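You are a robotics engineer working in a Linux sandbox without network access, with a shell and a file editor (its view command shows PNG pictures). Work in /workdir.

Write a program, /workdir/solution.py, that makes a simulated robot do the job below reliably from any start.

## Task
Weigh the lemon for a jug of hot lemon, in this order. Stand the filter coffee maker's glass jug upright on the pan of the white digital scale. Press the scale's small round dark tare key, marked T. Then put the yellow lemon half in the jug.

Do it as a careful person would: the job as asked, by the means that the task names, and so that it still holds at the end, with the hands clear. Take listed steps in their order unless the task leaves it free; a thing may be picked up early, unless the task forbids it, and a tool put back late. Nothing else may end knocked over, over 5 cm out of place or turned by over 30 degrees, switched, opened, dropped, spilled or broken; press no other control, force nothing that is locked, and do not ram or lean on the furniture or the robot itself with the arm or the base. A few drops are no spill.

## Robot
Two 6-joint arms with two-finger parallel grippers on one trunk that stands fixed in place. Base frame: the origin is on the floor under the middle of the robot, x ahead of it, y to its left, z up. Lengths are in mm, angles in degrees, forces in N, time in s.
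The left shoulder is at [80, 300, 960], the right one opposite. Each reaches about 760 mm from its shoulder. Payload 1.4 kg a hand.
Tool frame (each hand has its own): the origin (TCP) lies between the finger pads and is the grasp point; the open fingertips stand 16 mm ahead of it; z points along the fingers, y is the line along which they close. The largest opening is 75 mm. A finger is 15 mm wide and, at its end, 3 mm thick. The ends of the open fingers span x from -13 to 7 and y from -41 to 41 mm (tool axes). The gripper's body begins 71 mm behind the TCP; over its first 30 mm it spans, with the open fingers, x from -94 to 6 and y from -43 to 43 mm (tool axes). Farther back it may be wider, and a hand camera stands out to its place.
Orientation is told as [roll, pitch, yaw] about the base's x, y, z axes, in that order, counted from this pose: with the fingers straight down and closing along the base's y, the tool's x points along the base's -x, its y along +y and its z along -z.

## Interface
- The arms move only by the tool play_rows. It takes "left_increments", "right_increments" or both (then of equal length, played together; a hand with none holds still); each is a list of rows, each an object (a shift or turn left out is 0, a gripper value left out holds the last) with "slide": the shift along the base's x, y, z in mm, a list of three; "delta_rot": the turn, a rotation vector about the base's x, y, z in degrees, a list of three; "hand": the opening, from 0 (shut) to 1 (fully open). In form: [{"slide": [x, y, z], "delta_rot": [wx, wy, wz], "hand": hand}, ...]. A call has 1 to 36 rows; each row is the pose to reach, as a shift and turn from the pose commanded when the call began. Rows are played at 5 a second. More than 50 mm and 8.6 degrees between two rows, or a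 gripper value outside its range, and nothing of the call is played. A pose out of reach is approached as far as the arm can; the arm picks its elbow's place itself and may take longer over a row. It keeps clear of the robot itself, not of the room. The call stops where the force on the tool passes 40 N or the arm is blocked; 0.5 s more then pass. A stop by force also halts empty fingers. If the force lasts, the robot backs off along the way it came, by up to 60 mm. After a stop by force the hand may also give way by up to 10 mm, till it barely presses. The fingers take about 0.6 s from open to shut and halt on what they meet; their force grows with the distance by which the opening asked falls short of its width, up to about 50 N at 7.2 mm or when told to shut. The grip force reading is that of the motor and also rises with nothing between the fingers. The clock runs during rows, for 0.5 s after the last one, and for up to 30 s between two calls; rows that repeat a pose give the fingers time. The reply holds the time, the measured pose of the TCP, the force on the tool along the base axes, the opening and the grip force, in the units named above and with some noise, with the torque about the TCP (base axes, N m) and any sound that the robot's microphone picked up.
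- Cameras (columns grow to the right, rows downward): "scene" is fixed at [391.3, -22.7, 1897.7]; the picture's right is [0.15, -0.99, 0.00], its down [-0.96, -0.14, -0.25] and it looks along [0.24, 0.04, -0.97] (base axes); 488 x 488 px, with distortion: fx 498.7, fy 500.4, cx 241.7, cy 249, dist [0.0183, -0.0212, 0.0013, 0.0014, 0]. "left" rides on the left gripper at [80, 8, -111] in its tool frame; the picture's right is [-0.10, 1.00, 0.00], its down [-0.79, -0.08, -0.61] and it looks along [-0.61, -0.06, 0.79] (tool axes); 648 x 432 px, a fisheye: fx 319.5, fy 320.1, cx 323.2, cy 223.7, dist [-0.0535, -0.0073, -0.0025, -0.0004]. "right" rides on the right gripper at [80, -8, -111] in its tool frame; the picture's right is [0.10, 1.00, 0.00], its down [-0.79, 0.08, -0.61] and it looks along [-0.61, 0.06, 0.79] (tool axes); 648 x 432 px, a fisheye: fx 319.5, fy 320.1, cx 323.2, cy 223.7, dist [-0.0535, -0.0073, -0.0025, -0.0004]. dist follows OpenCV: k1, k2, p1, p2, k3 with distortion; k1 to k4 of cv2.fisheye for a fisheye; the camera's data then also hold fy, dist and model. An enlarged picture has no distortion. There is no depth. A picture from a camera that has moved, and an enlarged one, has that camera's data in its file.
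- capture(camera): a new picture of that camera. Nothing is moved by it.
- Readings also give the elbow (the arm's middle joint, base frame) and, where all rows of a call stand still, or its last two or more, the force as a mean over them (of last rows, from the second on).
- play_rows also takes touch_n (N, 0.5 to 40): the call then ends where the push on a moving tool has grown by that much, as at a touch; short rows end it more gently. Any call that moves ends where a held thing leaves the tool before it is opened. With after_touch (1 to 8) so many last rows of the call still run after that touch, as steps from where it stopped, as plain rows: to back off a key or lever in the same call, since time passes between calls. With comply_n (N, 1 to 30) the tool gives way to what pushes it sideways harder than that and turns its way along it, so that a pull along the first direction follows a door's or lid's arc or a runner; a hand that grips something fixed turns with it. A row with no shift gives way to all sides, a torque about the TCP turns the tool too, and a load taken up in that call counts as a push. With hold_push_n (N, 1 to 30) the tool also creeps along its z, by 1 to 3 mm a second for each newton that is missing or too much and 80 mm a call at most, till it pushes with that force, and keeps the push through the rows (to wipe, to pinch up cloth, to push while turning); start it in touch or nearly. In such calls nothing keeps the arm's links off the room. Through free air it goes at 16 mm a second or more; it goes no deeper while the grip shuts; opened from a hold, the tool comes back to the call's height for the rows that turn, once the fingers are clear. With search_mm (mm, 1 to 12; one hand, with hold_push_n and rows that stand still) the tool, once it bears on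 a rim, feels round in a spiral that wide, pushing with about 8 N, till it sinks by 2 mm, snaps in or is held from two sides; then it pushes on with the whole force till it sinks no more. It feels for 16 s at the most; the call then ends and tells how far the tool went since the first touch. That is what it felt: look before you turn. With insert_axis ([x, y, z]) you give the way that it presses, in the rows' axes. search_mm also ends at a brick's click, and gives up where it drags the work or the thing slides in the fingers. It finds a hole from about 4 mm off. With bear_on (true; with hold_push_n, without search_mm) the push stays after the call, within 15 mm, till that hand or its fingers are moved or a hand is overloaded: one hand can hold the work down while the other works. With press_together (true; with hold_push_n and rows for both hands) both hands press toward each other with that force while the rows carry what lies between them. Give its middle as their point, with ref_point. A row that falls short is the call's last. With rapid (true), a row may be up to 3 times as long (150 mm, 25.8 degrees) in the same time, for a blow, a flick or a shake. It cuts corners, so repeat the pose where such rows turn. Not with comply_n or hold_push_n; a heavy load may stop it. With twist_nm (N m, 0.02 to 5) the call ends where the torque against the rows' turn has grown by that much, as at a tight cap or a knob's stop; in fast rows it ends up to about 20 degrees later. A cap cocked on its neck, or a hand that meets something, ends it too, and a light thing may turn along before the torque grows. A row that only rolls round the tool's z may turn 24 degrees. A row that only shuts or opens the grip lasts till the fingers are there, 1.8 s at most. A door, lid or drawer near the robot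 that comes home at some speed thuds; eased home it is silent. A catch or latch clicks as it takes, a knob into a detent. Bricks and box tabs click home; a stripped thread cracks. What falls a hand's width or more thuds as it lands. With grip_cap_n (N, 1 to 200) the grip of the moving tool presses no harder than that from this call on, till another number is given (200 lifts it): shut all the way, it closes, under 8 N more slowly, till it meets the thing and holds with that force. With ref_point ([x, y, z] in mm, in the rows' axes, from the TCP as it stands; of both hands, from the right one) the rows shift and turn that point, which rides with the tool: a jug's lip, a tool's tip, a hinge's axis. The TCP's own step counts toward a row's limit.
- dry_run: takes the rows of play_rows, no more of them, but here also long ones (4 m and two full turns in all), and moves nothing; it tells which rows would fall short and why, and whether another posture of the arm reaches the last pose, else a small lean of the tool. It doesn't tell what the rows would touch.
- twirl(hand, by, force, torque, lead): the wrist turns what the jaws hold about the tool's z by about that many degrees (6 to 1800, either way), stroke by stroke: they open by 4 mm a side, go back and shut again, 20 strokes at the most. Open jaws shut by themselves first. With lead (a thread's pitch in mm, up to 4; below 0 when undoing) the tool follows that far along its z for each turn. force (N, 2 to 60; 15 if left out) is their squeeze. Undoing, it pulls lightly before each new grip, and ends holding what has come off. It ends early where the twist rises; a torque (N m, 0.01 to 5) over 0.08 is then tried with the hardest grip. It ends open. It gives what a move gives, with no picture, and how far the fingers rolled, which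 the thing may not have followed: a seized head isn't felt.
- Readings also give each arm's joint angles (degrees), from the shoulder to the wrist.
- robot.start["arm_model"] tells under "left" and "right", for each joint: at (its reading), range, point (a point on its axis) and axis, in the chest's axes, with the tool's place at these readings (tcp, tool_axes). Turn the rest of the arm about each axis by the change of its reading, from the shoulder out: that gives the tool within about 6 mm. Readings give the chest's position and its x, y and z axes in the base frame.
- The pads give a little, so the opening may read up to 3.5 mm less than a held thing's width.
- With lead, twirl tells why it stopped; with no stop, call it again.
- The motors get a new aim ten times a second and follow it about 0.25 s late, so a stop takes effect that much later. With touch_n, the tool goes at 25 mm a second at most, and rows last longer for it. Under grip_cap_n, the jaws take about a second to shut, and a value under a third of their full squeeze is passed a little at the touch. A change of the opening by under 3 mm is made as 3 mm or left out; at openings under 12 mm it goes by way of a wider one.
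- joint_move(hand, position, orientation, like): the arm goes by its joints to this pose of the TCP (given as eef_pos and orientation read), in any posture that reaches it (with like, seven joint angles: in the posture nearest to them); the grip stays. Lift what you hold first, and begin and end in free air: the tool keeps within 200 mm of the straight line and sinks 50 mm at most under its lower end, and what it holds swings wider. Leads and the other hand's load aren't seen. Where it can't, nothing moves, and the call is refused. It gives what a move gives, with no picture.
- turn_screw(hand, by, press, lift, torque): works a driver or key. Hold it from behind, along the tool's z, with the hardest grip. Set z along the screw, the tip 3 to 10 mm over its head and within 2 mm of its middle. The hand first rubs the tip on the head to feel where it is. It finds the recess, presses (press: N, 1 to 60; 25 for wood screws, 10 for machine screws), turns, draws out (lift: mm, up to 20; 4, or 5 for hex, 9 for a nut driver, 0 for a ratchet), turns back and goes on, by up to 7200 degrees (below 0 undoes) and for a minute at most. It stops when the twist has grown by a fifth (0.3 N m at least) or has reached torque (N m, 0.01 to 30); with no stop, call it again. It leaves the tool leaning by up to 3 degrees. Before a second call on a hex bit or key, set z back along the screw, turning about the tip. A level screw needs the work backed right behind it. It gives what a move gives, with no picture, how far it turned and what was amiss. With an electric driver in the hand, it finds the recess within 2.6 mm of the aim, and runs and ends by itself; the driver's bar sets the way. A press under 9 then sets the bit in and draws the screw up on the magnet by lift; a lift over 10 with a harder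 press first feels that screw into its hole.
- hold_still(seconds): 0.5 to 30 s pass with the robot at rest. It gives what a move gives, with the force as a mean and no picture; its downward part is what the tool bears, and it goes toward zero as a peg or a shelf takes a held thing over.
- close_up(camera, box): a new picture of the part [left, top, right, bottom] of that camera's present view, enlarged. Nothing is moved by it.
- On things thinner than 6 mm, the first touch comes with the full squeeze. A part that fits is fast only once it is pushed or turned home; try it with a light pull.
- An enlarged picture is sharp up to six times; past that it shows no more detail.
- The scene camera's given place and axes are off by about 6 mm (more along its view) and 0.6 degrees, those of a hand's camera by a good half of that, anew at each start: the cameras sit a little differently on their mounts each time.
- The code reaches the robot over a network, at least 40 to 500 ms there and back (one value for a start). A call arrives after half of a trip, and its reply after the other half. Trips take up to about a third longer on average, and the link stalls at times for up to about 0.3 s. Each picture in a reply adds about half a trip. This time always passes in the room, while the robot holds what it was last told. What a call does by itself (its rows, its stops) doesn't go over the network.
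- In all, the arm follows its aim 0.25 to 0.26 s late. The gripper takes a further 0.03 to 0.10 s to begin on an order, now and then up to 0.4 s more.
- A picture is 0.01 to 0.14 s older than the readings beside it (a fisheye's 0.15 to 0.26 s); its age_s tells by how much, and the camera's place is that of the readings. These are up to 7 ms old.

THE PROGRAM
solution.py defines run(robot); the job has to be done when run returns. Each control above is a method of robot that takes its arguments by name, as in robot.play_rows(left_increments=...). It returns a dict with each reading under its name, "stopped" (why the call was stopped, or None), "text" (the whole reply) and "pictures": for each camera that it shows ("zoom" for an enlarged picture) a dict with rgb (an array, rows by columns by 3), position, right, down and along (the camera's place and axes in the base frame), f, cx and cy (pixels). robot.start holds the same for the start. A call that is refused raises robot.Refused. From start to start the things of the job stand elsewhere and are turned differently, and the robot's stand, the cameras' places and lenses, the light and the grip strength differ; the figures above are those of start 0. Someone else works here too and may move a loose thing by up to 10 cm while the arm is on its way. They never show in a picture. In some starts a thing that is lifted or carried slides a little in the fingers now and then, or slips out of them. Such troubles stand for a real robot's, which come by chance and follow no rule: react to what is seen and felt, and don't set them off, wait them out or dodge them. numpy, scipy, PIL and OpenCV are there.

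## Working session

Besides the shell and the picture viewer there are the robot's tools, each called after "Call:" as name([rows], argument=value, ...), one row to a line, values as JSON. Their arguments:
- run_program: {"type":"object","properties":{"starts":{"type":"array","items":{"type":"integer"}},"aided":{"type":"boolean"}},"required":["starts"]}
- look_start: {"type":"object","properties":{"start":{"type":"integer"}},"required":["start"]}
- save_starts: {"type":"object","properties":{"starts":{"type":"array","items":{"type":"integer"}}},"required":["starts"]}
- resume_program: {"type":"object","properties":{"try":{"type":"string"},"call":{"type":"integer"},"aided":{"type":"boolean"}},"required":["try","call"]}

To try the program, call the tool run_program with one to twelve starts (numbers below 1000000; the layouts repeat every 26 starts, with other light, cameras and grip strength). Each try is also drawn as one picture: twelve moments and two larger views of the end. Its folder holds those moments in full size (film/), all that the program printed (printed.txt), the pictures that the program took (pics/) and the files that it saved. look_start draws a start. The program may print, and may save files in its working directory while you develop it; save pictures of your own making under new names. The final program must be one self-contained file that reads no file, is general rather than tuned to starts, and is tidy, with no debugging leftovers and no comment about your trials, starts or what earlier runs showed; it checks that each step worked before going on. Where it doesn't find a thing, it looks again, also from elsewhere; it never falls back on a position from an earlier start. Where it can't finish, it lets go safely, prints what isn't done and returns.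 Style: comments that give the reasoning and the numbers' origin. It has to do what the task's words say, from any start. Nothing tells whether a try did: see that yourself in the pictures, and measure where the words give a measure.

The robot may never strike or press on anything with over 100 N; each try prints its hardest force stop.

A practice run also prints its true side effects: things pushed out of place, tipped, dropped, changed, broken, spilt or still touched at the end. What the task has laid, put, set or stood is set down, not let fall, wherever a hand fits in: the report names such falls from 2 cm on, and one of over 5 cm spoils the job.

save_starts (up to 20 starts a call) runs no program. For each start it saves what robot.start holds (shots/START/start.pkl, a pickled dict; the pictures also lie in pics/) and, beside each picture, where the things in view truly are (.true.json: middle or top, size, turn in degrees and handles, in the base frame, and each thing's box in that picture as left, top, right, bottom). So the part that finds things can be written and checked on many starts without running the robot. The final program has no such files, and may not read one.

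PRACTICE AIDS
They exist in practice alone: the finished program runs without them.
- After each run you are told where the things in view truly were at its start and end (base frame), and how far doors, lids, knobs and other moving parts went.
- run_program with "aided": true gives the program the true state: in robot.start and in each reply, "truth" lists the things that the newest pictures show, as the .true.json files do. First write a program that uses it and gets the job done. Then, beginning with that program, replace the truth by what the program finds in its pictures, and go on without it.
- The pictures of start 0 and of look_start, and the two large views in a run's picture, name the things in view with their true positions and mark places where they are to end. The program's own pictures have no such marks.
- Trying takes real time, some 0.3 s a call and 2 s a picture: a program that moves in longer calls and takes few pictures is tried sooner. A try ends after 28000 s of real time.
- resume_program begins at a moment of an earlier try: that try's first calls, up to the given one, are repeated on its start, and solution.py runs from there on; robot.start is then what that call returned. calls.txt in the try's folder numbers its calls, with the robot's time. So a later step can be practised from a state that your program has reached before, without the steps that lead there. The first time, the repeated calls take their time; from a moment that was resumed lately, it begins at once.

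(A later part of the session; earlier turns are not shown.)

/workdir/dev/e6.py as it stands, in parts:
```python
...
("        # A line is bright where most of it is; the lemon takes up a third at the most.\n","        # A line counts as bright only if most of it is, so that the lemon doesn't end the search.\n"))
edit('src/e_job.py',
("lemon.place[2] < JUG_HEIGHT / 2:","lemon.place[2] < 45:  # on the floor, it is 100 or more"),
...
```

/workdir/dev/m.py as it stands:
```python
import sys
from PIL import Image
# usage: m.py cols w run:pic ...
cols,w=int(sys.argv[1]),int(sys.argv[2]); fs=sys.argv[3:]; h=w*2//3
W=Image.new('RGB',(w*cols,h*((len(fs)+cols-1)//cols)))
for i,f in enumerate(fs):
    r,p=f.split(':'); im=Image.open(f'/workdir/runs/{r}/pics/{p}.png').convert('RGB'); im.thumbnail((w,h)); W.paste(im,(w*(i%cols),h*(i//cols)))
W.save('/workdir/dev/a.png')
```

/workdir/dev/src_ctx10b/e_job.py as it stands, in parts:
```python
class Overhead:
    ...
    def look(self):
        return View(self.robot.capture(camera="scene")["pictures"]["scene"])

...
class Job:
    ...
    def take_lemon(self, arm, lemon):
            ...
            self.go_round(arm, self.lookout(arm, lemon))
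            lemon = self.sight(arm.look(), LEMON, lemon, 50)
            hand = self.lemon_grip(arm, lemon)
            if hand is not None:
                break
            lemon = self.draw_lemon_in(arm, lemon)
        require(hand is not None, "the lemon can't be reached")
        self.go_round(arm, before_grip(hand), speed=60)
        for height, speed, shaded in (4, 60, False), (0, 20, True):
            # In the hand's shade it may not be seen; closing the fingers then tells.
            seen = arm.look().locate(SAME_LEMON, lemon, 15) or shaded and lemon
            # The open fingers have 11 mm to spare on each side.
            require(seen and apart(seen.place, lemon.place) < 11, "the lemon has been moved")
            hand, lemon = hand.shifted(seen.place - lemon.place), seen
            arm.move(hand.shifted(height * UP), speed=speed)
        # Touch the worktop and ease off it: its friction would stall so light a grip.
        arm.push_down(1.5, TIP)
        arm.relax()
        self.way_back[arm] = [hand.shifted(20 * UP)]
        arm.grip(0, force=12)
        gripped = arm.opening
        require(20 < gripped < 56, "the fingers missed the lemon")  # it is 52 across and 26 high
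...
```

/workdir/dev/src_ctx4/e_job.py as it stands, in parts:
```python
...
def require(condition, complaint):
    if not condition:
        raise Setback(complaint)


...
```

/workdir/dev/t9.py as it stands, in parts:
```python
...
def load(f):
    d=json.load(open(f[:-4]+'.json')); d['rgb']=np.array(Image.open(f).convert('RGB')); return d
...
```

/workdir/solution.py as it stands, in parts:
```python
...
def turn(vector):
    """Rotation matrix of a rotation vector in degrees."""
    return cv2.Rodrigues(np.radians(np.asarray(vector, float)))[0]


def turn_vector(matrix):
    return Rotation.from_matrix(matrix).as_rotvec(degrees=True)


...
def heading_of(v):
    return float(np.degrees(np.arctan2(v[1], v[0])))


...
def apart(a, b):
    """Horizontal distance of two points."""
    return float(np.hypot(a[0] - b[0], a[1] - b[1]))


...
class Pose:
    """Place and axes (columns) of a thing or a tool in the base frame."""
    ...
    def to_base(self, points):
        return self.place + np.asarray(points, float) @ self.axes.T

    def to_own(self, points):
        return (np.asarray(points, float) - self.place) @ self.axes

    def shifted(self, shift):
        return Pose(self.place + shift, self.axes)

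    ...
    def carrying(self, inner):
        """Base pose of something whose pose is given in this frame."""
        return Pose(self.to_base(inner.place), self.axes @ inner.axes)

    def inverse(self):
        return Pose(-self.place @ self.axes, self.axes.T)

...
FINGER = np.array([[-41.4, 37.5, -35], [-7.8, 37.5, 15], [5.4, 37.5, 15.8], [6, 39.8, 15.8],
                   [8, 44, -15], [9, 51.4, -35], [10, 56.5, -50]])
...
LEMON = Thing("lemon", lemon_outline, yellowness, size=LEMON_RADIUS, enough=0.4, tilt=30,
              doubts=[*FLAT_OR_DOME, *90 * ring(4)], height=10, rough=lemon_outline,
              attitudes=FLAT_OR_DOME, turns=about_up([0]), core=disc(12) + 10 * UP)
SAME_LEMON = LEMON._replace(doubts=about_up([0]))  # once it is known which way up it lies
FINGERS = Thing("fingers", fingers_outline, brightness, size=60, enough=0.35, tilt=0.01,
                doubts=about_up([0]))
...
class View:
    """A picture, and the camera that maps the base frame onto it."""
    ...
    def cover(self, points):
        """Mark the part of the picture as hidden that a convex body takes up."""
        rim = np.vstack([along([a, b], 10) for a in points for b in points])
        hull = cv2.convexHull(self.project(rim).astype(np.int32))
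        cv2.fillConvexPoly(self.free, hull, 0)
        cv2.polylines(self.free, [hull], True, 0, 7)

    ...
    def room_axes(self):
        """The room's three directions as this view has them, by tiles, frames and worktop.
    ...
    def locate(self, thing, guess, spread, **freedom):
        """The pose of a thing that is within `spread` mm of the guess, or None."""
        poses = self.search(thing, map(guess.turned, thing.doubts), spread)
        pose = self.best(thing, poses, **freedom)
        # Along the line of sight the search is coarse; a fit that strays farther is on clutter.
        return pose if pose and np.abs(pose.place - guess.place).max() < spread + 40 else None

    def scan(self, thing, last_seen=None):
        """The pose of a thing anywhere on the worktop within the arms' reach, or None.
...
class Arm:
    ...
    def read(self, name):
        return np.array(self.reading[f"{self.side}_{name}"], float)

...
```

```bash
cd /workdir; ls runs/058_start10422/pics | grep png | tr '\n' ' '; echo; cat dev/hook.py; cat src/b_things.py; sed -n 150,255p runs/058_start10422/calls.txt | cut -c1-150
```

```text
000_left.png 000_right.png 000_scene.png 002_left.png 003_left.png 005_right.png 006_right.png 007_scene.png 010_left.png 013_left.png 015_left.png 018_left.png 025_left.png 027_left.png 030_left.png 032_left.png 047_left.png 051_right.png 054_right.png 056_right.png 061_right.png 075_right.png 078_right.png 081_right.png 083_right.png 088_right.png 090_right.png 093_right.png 095_right.png 097_right.png 100_right.png 102_right.png 116_right.png 121_right.png 126_left.png 127_scene.png 128_zoom.png 129_scene.png 130_right.png 132_right.png 135_right.png 137_right.png 140_right.png 141_zoom.png 146_right.png 147_scene.png 148_right.png 149_scene.png 150_zoom.png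 151_scene.png 152_zoom.png 153_right.png 155_right.png 157_right.png 160_right.png 164_right.png 165_scene.png 166_right.png 167_scene.png 168_zoom.png 169_scene.png 170_zoom.png 171_right.png 173_right.png 175_right.png 177_right.png 182_right.png 183_scene.png 184_right.png 185_scene.png 186_zoom.png 187_scene.png 188_zoom.png 189_right.png 191_right.png 193_right.png 195_right.png 200_right.png 201_scene.png 202_right.png 203_scene.png 204_zoom.png 205_scene.png 206_zoom.png 207_right.png 209_right.png 211_right.png 213_right.png 218_right.png 219_scene.png 220_right.png 221_scene.png 222_zoom.png 223_scene.png 224_zoom.png 225_right.png 227_right.png 229_right.png 231_right.png 236_right.png 237_scene.png 238_right.png 239_scene.png 240_zoom.png 241_scene.png 242_zoom.png 243_right.png 245_right.png 247_right.png 249_right.png 251_right.png 259_right.png 261_right.png 270_right.png 271_right.png 272_scene.png 273_zoom.png 274_scene.png 275_zoom.png 276_scene.png 277_zoom.png 


# ==== dev hook
import pickle, traceback, time
np.set_printoptions(precision=1, suppress=True, linewidth=200)
_L = open('log.txt', 'w'); _views = []; _moves = []; _T = {}; _ims = []
def _log(*a): print(*a, file=_L, flush=True)
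_INJ = dict(armed=False, left=0, near=50, span=8, jugs=0, carrying=False, p=0, leg=1000)
class _Robot:
    def __init__(s, r): s._r = r; s.n = 0; s.pic = None
    def __getattr__(s, k):
        v = getattr(s._r, k)
        if not callable(v) or k == 'Refused': return v
        def f(**kw):
            hit = False
            if k == 'play_rows' and _INJ['jugs'] > 0 and _INJ['carrying']:
                (key, rows), = [(a, b) for a, b in kw.items() if a.endswith('increments')]
                if 25 < np.linalg.norm(rows[-1]['slide'][:2]) < _INJ['leg'] and _INJ['rng'].random() < _INJ['p']:
                    n = int(_INJ['rng'].integers(0, max(len(rows) - 3, 1))); hit = True; _INJ['jugs'] -= 1; _INJ['carrying'] = False
                    kw = {key: [dict(r, hand=0.3) if i >= n else r for i, r in enumerate(rows[:n + 3])]}
                    _log('INJECT jug row', n, 'of', len(rows), _tr('jug'))
            if k == 'play_rows' and _INJ['armed']:
                _INJ['armed'] = False; rows = kw['right_increments']; hit = True
                far = [i for i, r in enumerate(rows) if np.linalg.norm(np.subtract(r['slide'], rows[-1]['slide'])) > _INJ['near']]
                n = int(_INJ['rng'].integers(max(far[-1] - _INJ['span'], 0), far[-1] + 1))
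                kw = dict(right_increments=[dict(r, hand=0.9) if i >= n else r for i, r in enumerate(rows[:n + 3])])
                _log('INJECT row', n, 'of', len(rows))
            r = v(**kw); s.n += 1
            if hit and _INJ['p']: s._r.play_rows(**{list(kw)[0]: [dict(hand=0.0)] * 3})
            if hit: r = dict(r, stopped='injected')
            for t in r.get('truth') or []: _T[t['name']] = t
            if r.get('pictures'): s.pic = list(r['pictures'].values())[0]
            if r['stopped']: _log('  STOP', r['stopped'][:150])
            for l in r['text'].split('\n'):
                if l.startswith('heard') or 'out of reach' in l: _log('  ', s.n, l[:200])
            return r
        return f
def _tr(name):
    t = _T.get({'jug': 'coffee jug', 'scale': 'kitchen scale', 'lemon': 'lemon half'}.get(name))
    if not t: return ''
    if name == 'jug':
        return f"true {np.array(t['centre'][:2]) + 24.5 * level(t['yaw'] + 180)[:2]} z {t['foot_top_z']} h {wrap(t['yaw'] + 180)} tilt {t['tilt']}"
    return f"true {t['centre']} {t['yaw']} tilt {t['tilt']}"
_best = View.best
def best(s, thing, poses, **k):
    poses = list(poses)
    share, pose = max((s.fit(thing, p, **k) for p in poses), key=lambda e: (e[0] >= thing.enough, e[0] - 0.1 * np.sin(np.radians(e[1].tilt)) ** 4), default=(0, None))
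    _log(f'  see #{_R.n} v{len(_views)} {thing.name} {share:.2f}', *([] if pose is None else [pose.place, f'h {pose.heading:.1f} tilt {pose.tilt:.1f}']), _tr(thing.name), '' if share >= thing.enough else 'NONE')
    _views.append(dict(n=_R.n, pic=_R.pic, cam=(s.camera.place, s.camera.axes), free=np.packbits(s.free), thing=thing.name, share=share, k=k,
                       pose=pose and (pose.place, pose.axes), guess=getattr(s, 'guess', None), truth=dict(_T)))
    return pose if share >= thing.enough else None
View.best = best
_loc = View.locate
def locate(s, thing, guess, spread, **k):
    s.guess = (guess.place, guess.axes, spread); return _loc(s, thing, guess, spread, **k)
View.locate = locate
_dig = View.digits
def digits(s, scale):
    d = _dig(s, scale); _log('  digits', _R.n, d)
    _views.append(dict(n=_R.n, pic=_R.pic, cam=(s.camera.place, s.camera.axes), free=np.packbits(s.free), thing='digits', share=d or 0, pose=(scale.place, scale.axes), truth=dict(_T)))
    return d
View.digits = digits
def _wrap_arm(name):
    f = getattr(Arm, name)
    def g(a, *p, **k):
        j0 = a.joints
        try: return f(a, *p, **k)
        finally:
            goal = p[-1] if isinstance(p[-1], Pose) else None
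            _log(f'{a.side[0]} {name} #{_R.n} t{a.reading.get("clock")}', a.pose.place, f'h {heading_of(a.pose.axes[:, 2]):.0f}',
                 *([p[0]] if goal is None else ['err', a.pose.place - goal.place, turn_vector(a.pose.axes @ goal.axes.T)]), 'F', a.read('wrist_force'), 'g', a.opening, a.read('grip_force'))
            if a.command is not None: _moves.append((a.side, name, j0, a.joints, a.solve(a.command, a.joints)[0], a.trail.copy(), a.load))
    setattr(Arm, name, g)
for _n in 'move push_down grip go_by_joints'.split(): _wrap_arm(_n)
_jos = Job.jug_on_scale
def jos(s, *a, **k):
    p = _jos(s, *a, **k); o = ''
    if 'coffee jug' in _T and 'kitchen scale' in _T:
        t, c = _T['coffee jug'], _T['kitchen scale']
        o = f"true {np.array(t['centre'][:2]) + 24.5 * level(t['yaw'] + 180)[:2] - c['centre'][:2]} low {t['foot_top_z'][0] - 808} mid {t['centre'][2] - 64 - 808} tilt {t['tilt']}"
    _log('  REL', p.place, f'tilt {p.tilt:.1f}', o); return p
Job.jug_on_scale = jos
_lij = Job.lemon_in_jug
def lij(s):
    r = _lij(s); _log('  INJUG', r, _R.n, _tr('lemon'))
    _views.append(dict(n=_R.n, pic=_R.pic, cam=(np.zeros(3), np.eye(3)), free=None, thing='injug', share=float(r), pose=None, truth=dict(_T), scale=(s.scale.place, s.scale.axes), stood=(s.stood.place, s.stood.axes))); return r
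Job.lemon_in_jug = lij
_dl = Job.draw_lemon_in
def dl(s, a, l):
    _log('RAKE', l.place); p = _dl(s, a, l); _log('  to', p.place); return p
Job.draw_lemon_in = dl
_drop = Job.drop_lemon
def drop(s, a, h):
    if _INJ['left'] > 0: _INJ['left'] -= 1; _INJ['armed'] = True
    return _drop(s, a, h)
Job.drop_lemon = drop
_carry = Job.carry_jug
def carry(s, a, h):
    _INJ['carrying'] = True
    try: return _carry(s, a, h)
    finally: _INJ['carrying'] = False
Job.carry_jug = carry
_si = Setback.__init__
def si(s, *a): _log('SETBACK', *a); _si(s, *a)
Setback.__init__ = si
_run = run
def run(robot):
    global _R
    _R = _Robot(robot); _INJ['rng'] = np.random.default_rng(int(abs(robot.start['left_eef_pos'][0] * 1000 + robot.start['right_eef_pos'][1] * 77)))
    try: _run(_R)
    except Exception as e:
        _log(traceback.format_exc()); print('EXC', repr(e)[:200])
    finally:
        pickle.dump(({k: v for k, v in robot.start.items() if k != 'pictures'}, _views, _moves), open('log.pkl', 'wb'))


# ---------------------------------------------------------------- the things
# Sizes are in mm, measured on pictures of the things. An outline function
# gives, for an eye in the thing's own frame, the edges seen from there.

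COUNTER = 790.0  # height of the worktop; only where searches are centred
SINK_GAP, SINK_HEIGHT = 30.0, 60.0  # the sink's wall: beyond the worktop's right end, and over it

# Scale: origin in the middle of its top, x from the display toward the back.
SCALE_HALF = np.array([110.0, 85.0])
SCALE_HEIGHT = 18.0
PAN = np.array([18.0, 0.0, 0.0])  # middle of the 140 x 146 weighing area
KEY = np.array([-86.0, -55.0, 3.0])  # middle of the tare key's top
KEY_RADIUS = 9.2
DISPLAY = np.array([-85.4, 0.0, 0.0])
DISPLAY_HALF = np.array([12.0, 30.0])

# Jug: origin in the middle of its foot, x from the handle toward the spout.
JUG_HEIGHT = 129.0
JUG_RADIUS = 61.0
COLLAR_RADIUS, COLLAR_FOOT = 52.2, 102.0
MOUTH_RADIUS = 47.0
GLASS = np.array([[57.7, 8], [61, 57], [50.5, 99]])  # radius, height
HANDLE = np.array([[55, 118], [87, 115.5], [99, 109], [102.6, 96], [100.4, 60],
                   [97.5, 41], [89.6, 35], [72, 32]])  # its middle line, likewise
HANDLE_RADIUS = 8.0

# Lemon half: origin in the middle of its cut face, z through the dome.
LEMON_RADIUS = 25.9
LEMON_WEIGHT = 0.39  # N; the scale shows 40 g

# Hand, in the tool frame.
FULL_OPENING = 75.0
TIP = np.array([5.5, 0.0, 15.0])  # the fingertips' corner that is lowest when they lean
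# An open finger as its camera sees it: up the inner edge, over the tip, down the outer.
FINGER = np.array([[-41.4, 37.5, -35], [-7.8, 37.5, 15], [5.4, 37.5, 15.8], [6, 39.8, 15.8],
                   [8, 44, -15], [9, 51.4, -35], [10, 56.5, -50]])


def along(corners, spacing):
    """Evenly spaced points on a polyline."""
    corners = np.asarray(corners, float)
    run = np.r_[0, np.cumsum(np.linalg.norm(np.diff(corners, axis=0), axis=1))]
    at = np.linspace(0, run[-1], int(run[-1] / spacing) + 2)
    return np.stack([np.interp(at, run, column) for column in corners.T], -1)


def ring(count):
    return level(np.arange(count) * 360 / count)


def disc(radius):
    """Points on 30 rings of equal area."""
    return np.multiply.outer(radius * np.sqrt(np.arange(30) / 30), ring(30))


# Corners of what a thing hides.
JUG_HULL = np.r_[JUG_RADIUS * ring(10), JUG_RADIUS * ring(10) + JUG_HEIGHT * UP]
LEMON_HULL = LEMON_RADIUS * np.r_[1.1 * ring(8), 0.7 * ring(8) + UP]
HANDLE_BALLS = np.insert(along(HANDLE * [-1, 1], 5), 1, 0, axis=1)
# Points all over the open hand: along its two sides, and midway between them.
HAND_SIDE = along([*FINGER, [14, 66, -64], [-94, 43, -71], [-94, 43, -101],  # the body
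                   [-85, 35, -190], [0, 35, -190], [6, 43, -101],  # the wrist
                   [105, 20, -105], [105, 20, -135]], 8)  # the camera on its stalk
HAND_HULL = np.vstack([HAND_SIDE * [1, side, 1] for side in (-1, 0, 1)])


def edge(points, eye, bright=None):
    """Rows of point, tangent and whether the brighter side is known.

    `bright` points to that side; the tangent is turned so that it tells it.
    """
    tangent = unit(np.gradient(points, axis=0))
    if bright is not None:
        tangent *= np.sign(np.sum(np.cross(tangent, points - eye) * bright, -1))[:, None]
    return np.c_[points, tangent, np.full(len(points), bright is not None)]


def scale_outline(eye):
    corner = 25.0  # radius of the plate's corners; the plate is 5 thick
    arcs = level(np.add.outer(np.arange(4) * 90, np.linspace(0, 90, 6)))
    middles = np.sign(arcs[:, 2]) * np.r_[SCALE_HALF - corner, 0]
    rim = (middles[:, None] + corner * arcs).reshape(-1, 3)
    rim = along(np.r_[rim, rim[:1]], 8)[:-1]
    outward = np.cross(np.gradient(rim, axis=0), UP)
    rim[:, 2] = np.where(np.sum((eye - rim) * outward, 1) > 0, -5, -0.5)
    spokes = ring(16)
    key = KEY + KEY_RADIUS * spokes
    key[np.sum((eye - key) * spokes, 1) > 0, 2] = 0
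    box = np.array([[1, 1, 0], [-1, 1, 0], [-1, -1, 0], [1, -1, 0]]) * np.r_[DISPLAY_HALF, 0]
    sides = [edge(DISPLAY + along([a, b], 8)[1:-1], eye, a + b)
             for a, b in zip(box, np.roll(box, 1, 0))]
    return np.vstack([edge(rim, eye, -outward), edge(key, eye, spokes), *sides])


def body_outline(eye):
    """The jug without its handle: the cream collar, and the dark glass below it."""
    spokes = ring(48)
    facing = spokes @ eye > COLLAR_RADIUS
    top = edge(COLLAR_RADIUS * spokes + JUG_HEIGHT * UP, eye)
    parts = [edge(COLLAR_RADIUS * spokes + COLLAR_FOOT * UP, eye, UP)[facing],
             top if eye[2] > JUG_HEIGHT + 15 else top[facing],
             edge(52 * spokes + 2 * UP, eye, -UP)[facing][::2]]
    collar = along([[COLLAR_RADIUS, COLLAR_FOOT + 3], [COLLAR_RADIUS, JUG_HEIGHT - 3]], 6)
    for profile in collar, along(GLASS, 7):
        radius, height = profile.T
        flare = np.gradient(radius, height)
        # Where the line of sight grazes a turned surface.
        cosine = (radius + flare * (eye[2] - height)) / np.hypot(*eye[:2])
        for side in -1, 1:
            out = level(heading_of(eye) + side * np.degrees(np.arccos(cosine.clip(-1, 1))))
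            parts.append(edge(radius[:, None] * out + height[:, None] * UP, eye))
    return np.vstack(parts)


def jug_outline(eye):
    # The handle is a chain of balls; its outline is what no other ball covers.
    balls = HANDLE_BALLS
    sight = unit(balls - eye)
    course = unit(np.cross(sight, np.cross(np.gradient(balls, axis=0), sight)))
    out = ring(12) @ np.stack([course, np.cross(course, sight), sight], 1)
    border = balls[:, None] + HANDLE_RADIUS * out
    bare = np.linalg.norm(np.cross(unit(border - eye)[:, :, None], balls - eye), axis=3).min(2)
    bare = bare > HANDLE_RADIUS - 0.3
    handle = np.c_[border[bare], np.cross(out, sight[:, None])[bare], np.ones(bare.sum())]
    body = body_outline(eye)
    beside = np.linalg.norm(np.cross(unit(body[:, None, :3] - eye), balls - eye), axis=2).min(1)
    return np.vstack([body[beside > HANDLE_RADIUS + 1], handle])


def lemon_outline(eye):
    spokes, distance = ring(48), np.linalg.norm(eye)
    sight = eye / distance
    first = unit(np.cross(sight, [0.01, 0, 1]))
    spread = spokes @ np.array([first, np.cross(sight, first), sight])
    sine = LEMON_RADIUS / distance
    dome = LEMON_RADIUS * (np.sqrt(1 - sine ** 2) * spread + sine * sight)
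    # The cut's rim is part of the outline where just one face next to it is seen.
    shows = (spokes @ eye > LEMON_RADIUS) == (eye[2] > 0)
    return np.vstack([edge(dome, eye, -spread)[dome[:, 2] > 0],
                      edge(LEMON_RADIUS * spokes, eye, -spokes)[shows]])


def fingers_outline(eye):
    return np.vstack([edge(along(FINGER * flip, 3), eye) for flip in ([1, 1, 1], [1, -1, 1])])


def brightness(rgb):
    """Mostly blue, which parts cream and white from wood, tiles and tinted glass.

    It is logarithmic, so that an edge counts the same in light and in shade.
    """
    return np.log(rgb @ np.float32([0.1, 0.2, 0.7]) + 15)


def yellowness(rgb):
    """1 to 3 on the lemon, and next to nothing on what is grey, cream or orange."""
    red, green, blue = np.moveaxis(rgb, 2, 0)
    return (green - blue - 0.5 * np.abs(red - green)) / 40


def about_up(angles):
    return np.outer(angles, UP)


# channel: in which its edges are sought. size: radius of its outline.
# enough: share of the outline that has to lie on edges. It is lowest for the jug, whose tinted
#     glass hardly shows against a dark worktop; clutter alone gives 0.2 to 0.3.
# tilt: degrees by which it may be off level. doubts: turns tried around a guess.
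# For a search of the whole worktop: the height of its origin there, a rough outline that is
#     tried in each attitude, and the turns from those.
# core: points in it that have to show yellow, since so plain an outline also fits clutter.
Thing = namedtuple("Thing", "name outline channel size enough tilt doubts "
                            "height rough attitudes turns core", defaults=[None] * 5)
SCALE = Thing("scale", scale_outline, brightness, size=140, enough=0.45, tilt=1,
              doubts=about_up([-3, 0, 3]), height=SCALE_HEIGHT, rough=scale_outline,
              attitudes=about_up(range(0, 180, 10)), turns=about_up([-4, 0, 4, 176, 180, 184]))
JUG = Thing("jug", jug_outline, brightness, size=70, enough=0.35, tilt=1,
            doubts=about_up([-6, 0, 6]), height=25, rough=body_outline,
            attitudes=about_up([0]), turns=about_up(range(-120, 120, 4)))
FLAT_OR_DOME = [0 * UP, [180, 0, 0]]
LEMON = Thing("lemon", lemon_outline, yellowness, size=LEMON_RADIUS, enough=0.4, tilt=30,
              doubts=[*FLAT_OR_DOME, *90 * ring(4)], height=10, rough=lemon_outline,
              attitudes=FLAT_OR_DOME, turns=about_up([0]), core=disc(12) + 10 * UP)
SAME_LEMON = LEMON._replace(doubts=about_up([0]))  # once it is known which way up it lies
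FINGERS = Thing("fingers", fingers_outline, brightness, size=60, enough=0.35, tilt=0.01,
                doubts=about_up([0]))
150 238.9 s play_rows
151 239.0 s capture
152 241.6 s play_rows
153 245.8 s play_rows
154 246.6 s joint_move
155 246.7 s capture
156 247.0 s capture
157 251.7 s capture
158 252.6 s capture
159 253.0 s close_up
160 253.1 s capture
161 253.5 s close_up
162 253.9 s capture
163 255.0 s play_rows
164 255.1 s capture
165 259.2 s play_rows
166 259.3 s capture
167 264.5 s play_rows
168 264.6 s capture
169 267.1 s play_rows
170 271.4 s play_rows
171 272.2 s joint_move
172 272.2 s capture
173 272.5 s capture
174 276.7 s capture
175 277.5 s capture
176 277.8 s close_up
177 277.9 s capture
178 278.3 s close_up
179 278.8 s capture
180 280.1 s play_rows
181 280.1 s capture
182 283.9 s play_rows
183 284.0 s capture
184 289.4 s play_rows
185 289.5 s capture
186 292.2 s play_rows
187 296.3 s play_rows
188 297.1 s joint_move
189 297.1 s capture
190 297.4 s capture
191 302.0 s capture
192 302.8 s capture
193 303.3 s close_up
194 303.4 s capture
195 303.8 s close_up
196 304.3 s capture
197 305.3 s play_rows
198 305.4 s capture
199 309.5 s play_rows
200 309.6 s capture
201 314.0 s play_rows
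202 314.0 s capture
203 316.6 s play_rows
204 320.0 s play_rows
205 320.8 s joint_move
206 320.9 s capture
207 321.2 s capture
208 324.6 s capture
209 325.4 s capture
210 325.9 s close_up
211 326.0 s capture
212 326.3 s close_up
213 326.9 s capture
214 327.9 s play_rows
215 328.0 s capture
216 332.0 s play_rows
217 332.1 s capture
218 336.6 s play_rows
219 336.6 s capture
220 338.9 s play_rows
221 339.0 s capture
222 340.9 s play_rows
223 341.9 s play_rows
224 342.7 s play_rows
225 345.5 s play_rows
226 347.2 s play_rows
227 353.4 s play_rows
228 353.5 s capture
229 356.0 s play_rows
230 356.1 s capture
231 358.1 s play_rows
232 360.1 s play_rows
233 361.5 s play_rows
234 363.8 s play_rows
235 366.0 s play_rows
236 369.9 s play_rows
237 370.7 s joint_move
238 370.7 s capture
239 371.0 s capture
240 371.9 s capture
241 372.3 s close_up
242 372.4 s capture
243 372.8 s close_up
244 373.4 s capture
245 373.9 s close_up
```

```bash
cd /workdir; python3 dev/m.py 4 480 058_start10422:155_right 058_start10422:157_right 058_start10422:160_right 058_start10422:173_right 058_start10422:175_right 058_start10422:177_right 058_start10422:193_right 058_start10422:195_right 058_start10422:211_right 058_start10422:213_right 058_start10422:229_right 058_start10422:231_right 058_start10422:247_right 058_start10422:249_right 058_start10422:251_right; sed -n 128,150p runs/058_start10422/calls.txt; cat runs/058_start10422/pics/175_right.json
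```

```text
128 203.4 s capture
129 204.5 s play_rows
130 204.5 s capture
131 209.4 s play_rows
132 209.5 s capture
133 214.2 s play_rows
134 214.2 s capture
135 216.8 s play_rows
136 220.5 s play_rows
137 221.3 s joint_move
138 221.3 s capture
139 221.7 s capture
140 226.4 s capture
141 227.2 s capture
142 227.6 s close_up
143 227.7 s capture
144 228.1 s close_up
145 228.6 s capture
146 229.6 s play_rows
147 229.7 s capture
148 233.7 s play_rows
149 233.7 s capture
150 238.9 s play_rows
{"position": [415.1, -300.3, 902.1], "right": [-0.0557, 0.9956, -0.0764], "down": [0.0548, 0.0793, 0.9953], "along": [0.9969, 0.0512, -0.0591], "f": 319.5, "cx": 323.2, "cy": 223.7, "fy": 320.1, "dist": [-0.0535, -0.0073, -0.0025, -0.0004], "model": "fisheye", "age_s": 0.219}
```

View /workdir/dev/a.png

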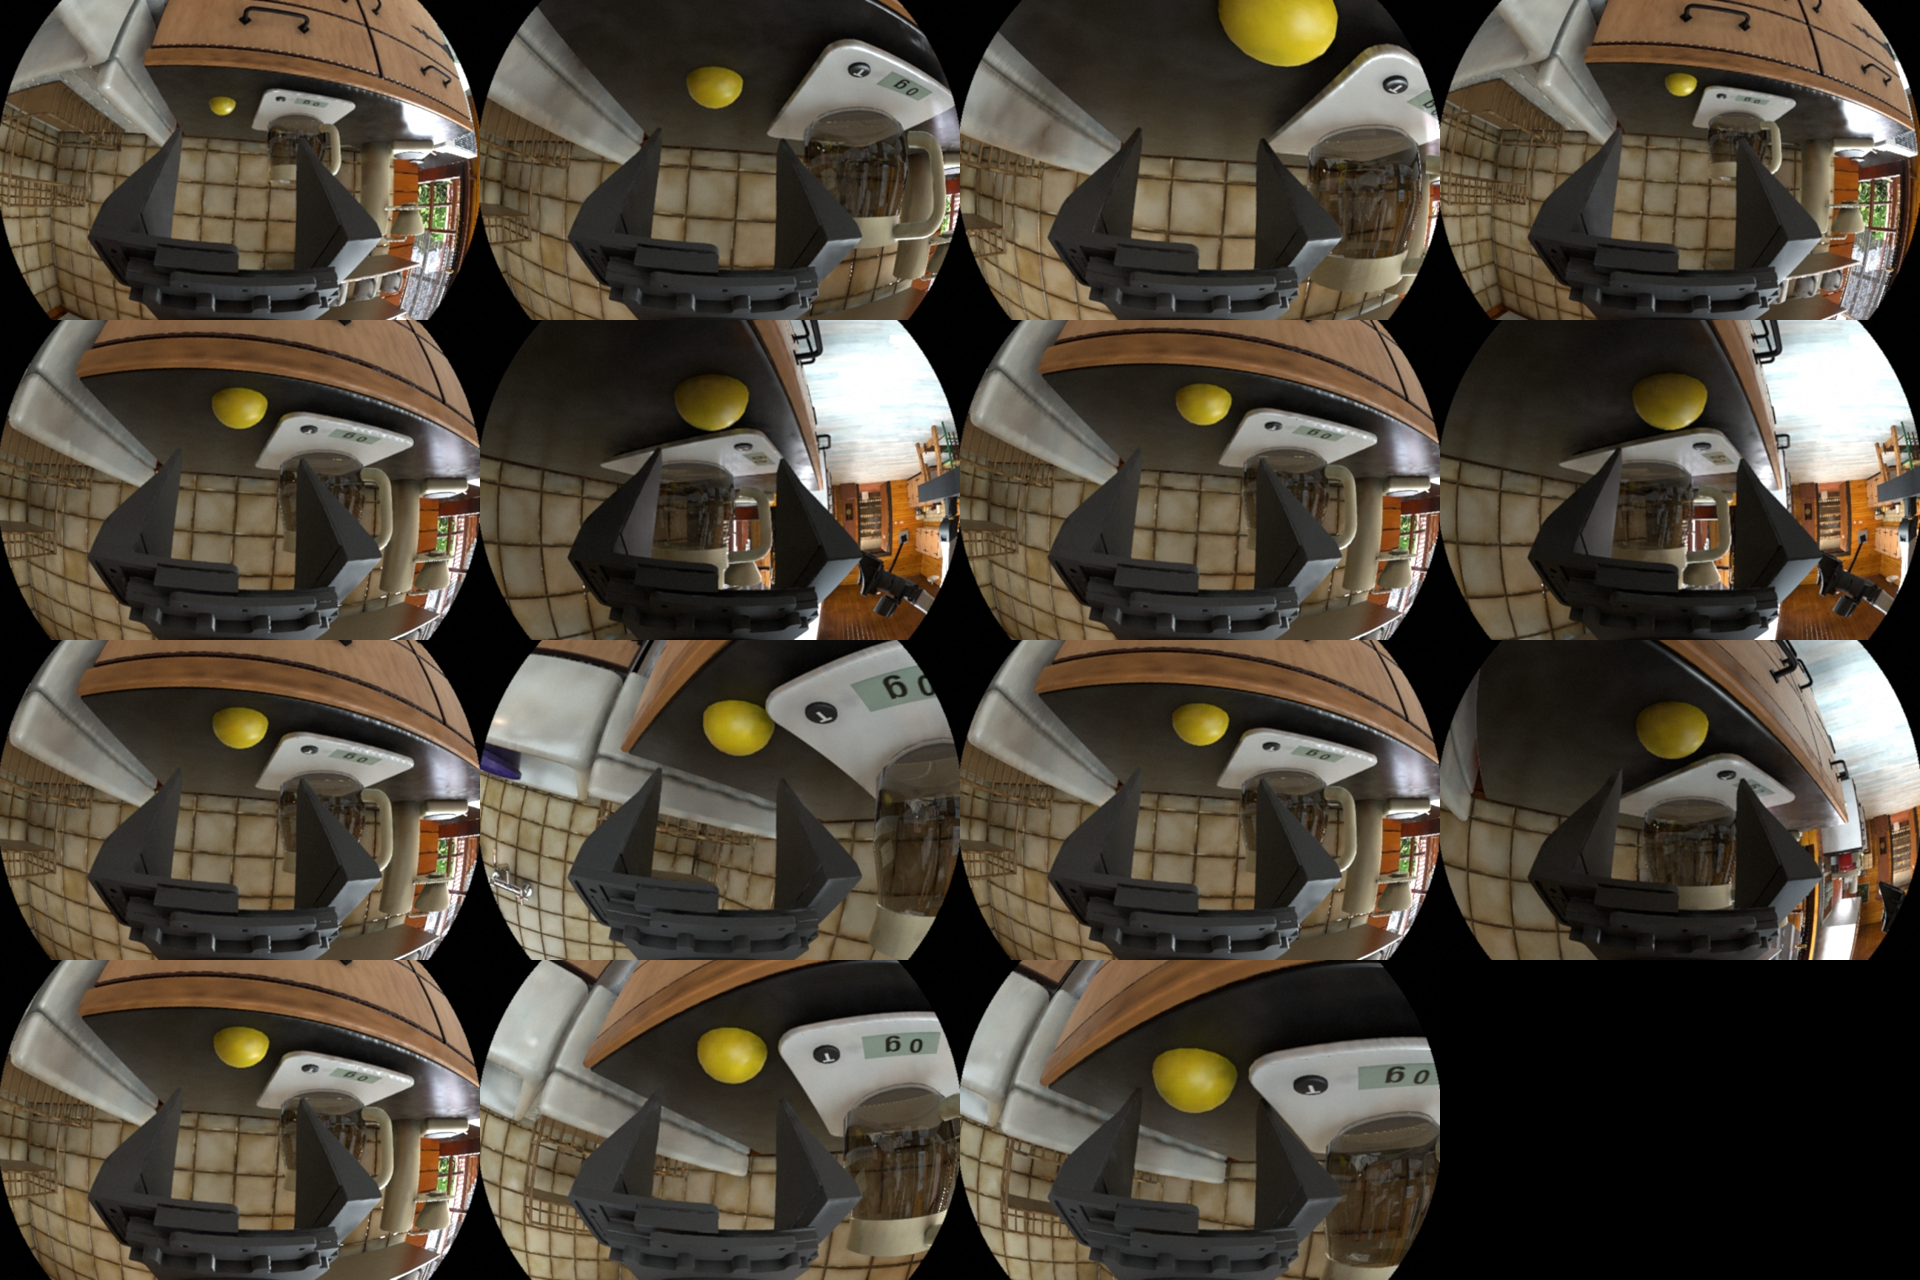

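```bash
cd /workdir; cat > dev/shift.py <<'EOF'
import sys, json, numpy as np
sys.path.insert(0,'/workdir')
from PIL import Image
from solution import *
np.set_printoptions(precision=1, suppress=True)
R='runs/058_start10422/pics/'
def pic(n):
    d=json.load(open(f'{R}{n:03d}_right.json')); d['rgb']=np.array(Image.open(f'{R}{n:03d}_right.png').convert('RGB')); return d
# camera on the hand
ax=np.transpose([[0.10,1,0],[-0.79,0.08,-0.61],[-0.61,0.06,0.79]]); ax=Rotation.from_matrix(ax).as_matrix()
ON=Pose([80,-8,-111],ax)
def hand(v): return v.camera.carrying(ON.inverse())
def skew_of(n, heading=True):
    v=View(pic(n)); h=hand(v)
    finger = np.r_[FINGER, [[14, 66, -64], [-50, 37.5, -75]]]
    body = np.array([[x, y, z] for x, z in ((12, -66), (-20, -110)) for y in (-55, 55)])
    for part in finger, finger*[1,-1,1], body: v.cover(h.to_base(part))
    e=turn_vector(v.room_axes())*[1,1,heading]
    return h.axes.T@turn(-e)@h.axes, e
v=View(pic(5)); f=v.locate(FINGERS,hand(v),10,swivel=0.01); mount=-hand(v).to_own(f.place); print('mount',mount)
def view(n,skew):
    v=View(pic(n)); h=hand(v); v.camera=Pose(h.place,h.axes@skew).carrying(ON.shifted(mount)); return v,Pose(h.place,h.axes@skew)
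for rest,*ns in (164,173,175,177),(182,191,193,195),(200,209,211,213),(218,227,229,231),(236,245,247,249,251):
    sk,e=skew_of(rest); print('rest',rest,e)
    g=None
    for n in ns:
        v,h=view(n,sk)
        p=v.scan(LEMON) if g is None else v.locate(LEMON,g,50)
        sk2,e2=skew_of(n)
        print('  ',n,'hand',h.place,f'h {heading_of(h.axes[:,2]):.0f}','lemon',p and p.place, p and f'{p.tilt:.0f}', 'shift', (p.place-g.place, round(apart(p.place,g.place),1)) if g and p else '', 'room err', e2)
        g=p or g
EOF
python3 dev/shift.py
```

```text
mount [-3.2 -0.4  1.4]
rest 164 [-0.3 -4.6 -1.4]
   173 hand [ 399.7 -298.9  970.7] h 0 lemon [ 618.4 -292.8  807.2] 1 shift  room err [-0.3 -4.7 -1.3]
   175 hand [ 551.4 -293.5  889.8] h 1 lemon [ 618.8 -294.   806.7] 0 shift (array([ 0.4, -1.3, -0.5]), 1.3) room err [-0.1 -4.6 -0.6]
   177 hand [ 609.9 -312.9  859.6] h 60 lemon [ 623.5 -308.5  798.3] 7 shift (array([  4.7, -14.4,  -8.3]), 15.2) room err [-2.1 -5.6 -0.4]
rest 182 [-0.3 -4.6 -1.3]
   191 hand [ 400.2 -300.4  971.3] h -0 lemon [ 619.4 -295.5  807.1] 2 shift  room err [-0.2 -4.4 -1.5]
   193 hand [ 554.3 -296.2  892.1] h 1 lemon [ 619.1 -293.9  806.6] 0 shift (array([-0.4,  1.5, -0.5]), 1.6) room err [ 0.1 -4.8 -0.1]
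   195 hand [ 609.2 -311.5  859.7] h 61 lemon [ 623.5 -308.3  798.5] 6 shift (array([  4.4, -14.4,  -8. ]), 15.1) room err [-1.7 -5.3 -0.4]
rest 200 [-0.4 -4.5 -1.5]
   209 hand [ 399.4 -299.   969.3] h 0 lemon [ 618.4 -292.5  807.8] 0 shift  room err [-0.3 -4.4 -1.3]
   211 hand [ 552.4 -293.3  890.2] h 1 lemon [ 619.1 -293.8  806.9] 0 shift (array([ 0.7, -1.3, -0.9]), 1.5) room err [ 0.  -4.8 -0.5]
   213 hand [ 608.6 -276.6  860.7] h -59 lemon [ 625.4 -284.3  798.8] 6 shift (array([ 6.3,  9.5, -8.1]), 11.4) room err [-0.2 -4.9 -1. ]
rest 218 [-0.3 -4.2 -1.7]
   227 hand [ 399.3 -299.4  968.6] h -0 lemon [ 622.6 -293.   807.1] 3 shift  room err [-0.3 -4.3 -1.5]
   229 hand [ 557.3 -292.8  891.2] h 1 lemon [ 619.8 -293.4  806.8] 1 shift (array([-2.8, -0.3, -0.3]), 2.8) room err [-0.2 -4.7 -0.6]
   231 hand [ 606.4 -306.   860.7] h 40 lemon [ 621.6 -304.4  801.6] 3 shift (array([  1.8, -11. ,  -5.2]), 11.2) room err [-1.4 -5.7 -1.1]
rest 236 [-0.2 -4.6 -1.3]
   245 hand [ 399.9 -299.4  971.2] h -0 lemon [ 617.5 -295.1  807.4] 1 shift  room err [-0.3 -4.5 -1.5]
   247 hand [ 551.1 -294.4  891.2] h 0 lemon [ 618.  -294.4  807.1] 1 shift (array([ 0.5,  0.7, -0.3]), 0.9) room err [-0.1 -5.  -0.5]
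   249 hand [ 604.1 -281.8  861.4] h -39 lemon [ 622.7 -287.7  801.2] 5 shift (array([ 4.7,  6.6, -5.8]), 8.1) room err [ 1.8 -5.6  1.4]
   251 hand [ 623.8 -287.5  829.8] h -39 lemon [ 622.5 -292.8  799.9] 4 shift (array([-0.2, -5.1, -1.3]), 5.1) room err [ 1.6 -4.9  0.8]
```

```bash
cd /workdir; cp -r src dev/src_ctx11a; python3 - <<'EOF'
p='src/e_job.py'; s=open(p).read()
old='''        for height, speed, shaded in (4, 60, False), (0, 20, True):
            # In the hand's shade it may not be seen; closing the fingers then tells.
            seen = arm.look().locate(SAME_LEMON, lemon, 15) or shaded and lemon
            # The open fingers have 11 mm to spare on each side.
            require(seen and apart(seen.place, lemon.place) < 11, "the lemon has been moved")
'''
new='''        # At first, the lemon may seem 15 mm off just because the hand has swung; that is made
        # good on the way down. Beside it, the open fingers have 11 mm to spare on each side.
        for play, height, speed, shaded in (22, 4, 60, False), (11, 0, 20, True):
            # In the hand's shade it may not be seen; closing the fingers then tells.
            seen = arm.look().locate(SAME_LEMON, lemon, play + 4) or shaded and lemon
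            require(seen and apart(seen.place, lemon.place) < play, "the lemon has been moved")
'''
assert s.count(old)==1; open(p,'w').write(s.replace(old,new))
EOF
cat dev/stub.py; sh dev/build.sh; cat dev/stub.py >> solution.py; python -c "import solution"; sed -n 118,140p runs/058_start10422/calls.txt
```

```text
def _stub(s):
    s.find_scale(); s.jug = s.find(JUG, [s.overhead]); v = s.overhead.look()
    s.jug = s.sight(v, JUG, Pose.upright(s.scale.to_base(PAN), s.jug.heading), 30)
    s.stood = Pose.upright(PAN + [0, 2, 0], s.jug.heading - s.scale.heading); s.note_scale(s.scale); s.tare_force = 7
Job.stand_jug = _stub
Job.press_tare = lambda s: None
118 192.8 s play_rows
119 196.0 s play_rows
120 196.8 s joint_move
121 196.9 s capture
122 197.2 s capture
123 201.1 s capture
124 202.0 s capture
125 202.4 s close_up
126 202.5 s capture
127 202.9 s close_up
128 203.4 s capture
129 204.5 s play_rows
130 204.5 s capture
131 209.4 s play_rows
132 209.5 s capture
133 214.2 s play_rows
134 214.2 s capture
135 216.8 s play_rows
136 220.5 s play_rows
137 221.3 s joint_move
138 221.3 s capture
139 221.7 s capture
140 226.4 s capture
```

Call:
resume_program(try="058_start10422", call=137)

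```text
start 10422: the program ran to its end; ended at 323 s after 73 calls; force stops 0; side effects: none; picture: runs/059_start10422/film.png
truly, at the start (base frame, mm): coffee jug middle [790.0, 251.0, 892.0], turned -168.0 degrees; kitchen scale pan top [728.0, -173.0, 808.0], turned -90.0 degrees; kitchen scale tare button middle [624.0, -228.0, 809.0], slid to -0.0 (shut 0.0, open 2.0); lemon half middle [707.0, -328.0, 803.0], turned -87.0 degrees; kitchen scale middle [710.0, -173.0, 799.0], turned -90.0 degrees; corner cupboard second drawer middle [693.0, -250.0, 678.0], slid to 0.0 (shut 0.0, open 266.0); coffee maker switch middle [764.0, 336.0, 814.0], turned to 0.0 degrees (shut 0.0, open 50.0); corner cupboard first drawer middle [693.0, 150.0, 678.0], slid to 0.0 (shut 0.0, open 266.0); coffee filter cone middle [814.0, 256.0, 1023.0], turned -148.0 degrees
truly, at the end (base frame, mm): coffee jug middle [704.0, -159.0, 872.0], turned 155.0 degrees; kitchen scale pan top [728.0, -173.0, 808.0], turned -90.0 degrees; kitchen scale tare button middle [624.0, -228.0, 809.0], slid to -0.0 (shut 0.0, open 2.0); lemon half middle [726.0, -169.0, 825.0], turned -123.0 degrees; coffee filter cone middle [814.0, 256.0, 1023.0], turned -148.0 degrees; coffee maker switch middle [764.0, 336.0, 814.0], turned to 0.0 degrees (shut 0.0, open 50.0); kitchen scale middle [710.0, -173.0, 799.0], turned -90.0 degrees; corner cupboard first drawer middle [693.0, 150.0, 678.0], slid to 0.0 (shut 0.0, open 266.0); corner cupboard second drawer middle [693.0, -250.0, 678.0], slid to 0.0 (shut 0.0, open 266.0); filter coffee maker middle [839.0, 216.0, 944.0], turned -148.0 degrees
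truly, parts that move: kitchen scale tare button slides from 0 (shut) to 2 (open) mm: -0 at the start, -0 to 2 on the way, -0 at the end; corner cupboard second drawer slides from 0 (shut) to 266 (open) mm: 0 at the start, 0 to 0 on the way, 0 at the end; coffee maker switch turns from 0 (shut) to 50 (open) degrees: 0 at the start, 0 to 0 on the way, 0 at the end; corner cupboard first drawer slides from 0 (shut) to 266 (open) mm: 0 at the start, 0 to 0 on the way, 0 at the end
Setback in putting the lemon in the jug: the fingers missed the lemon
Done: the jug stands on the tared scale, with the lemon in it.
```

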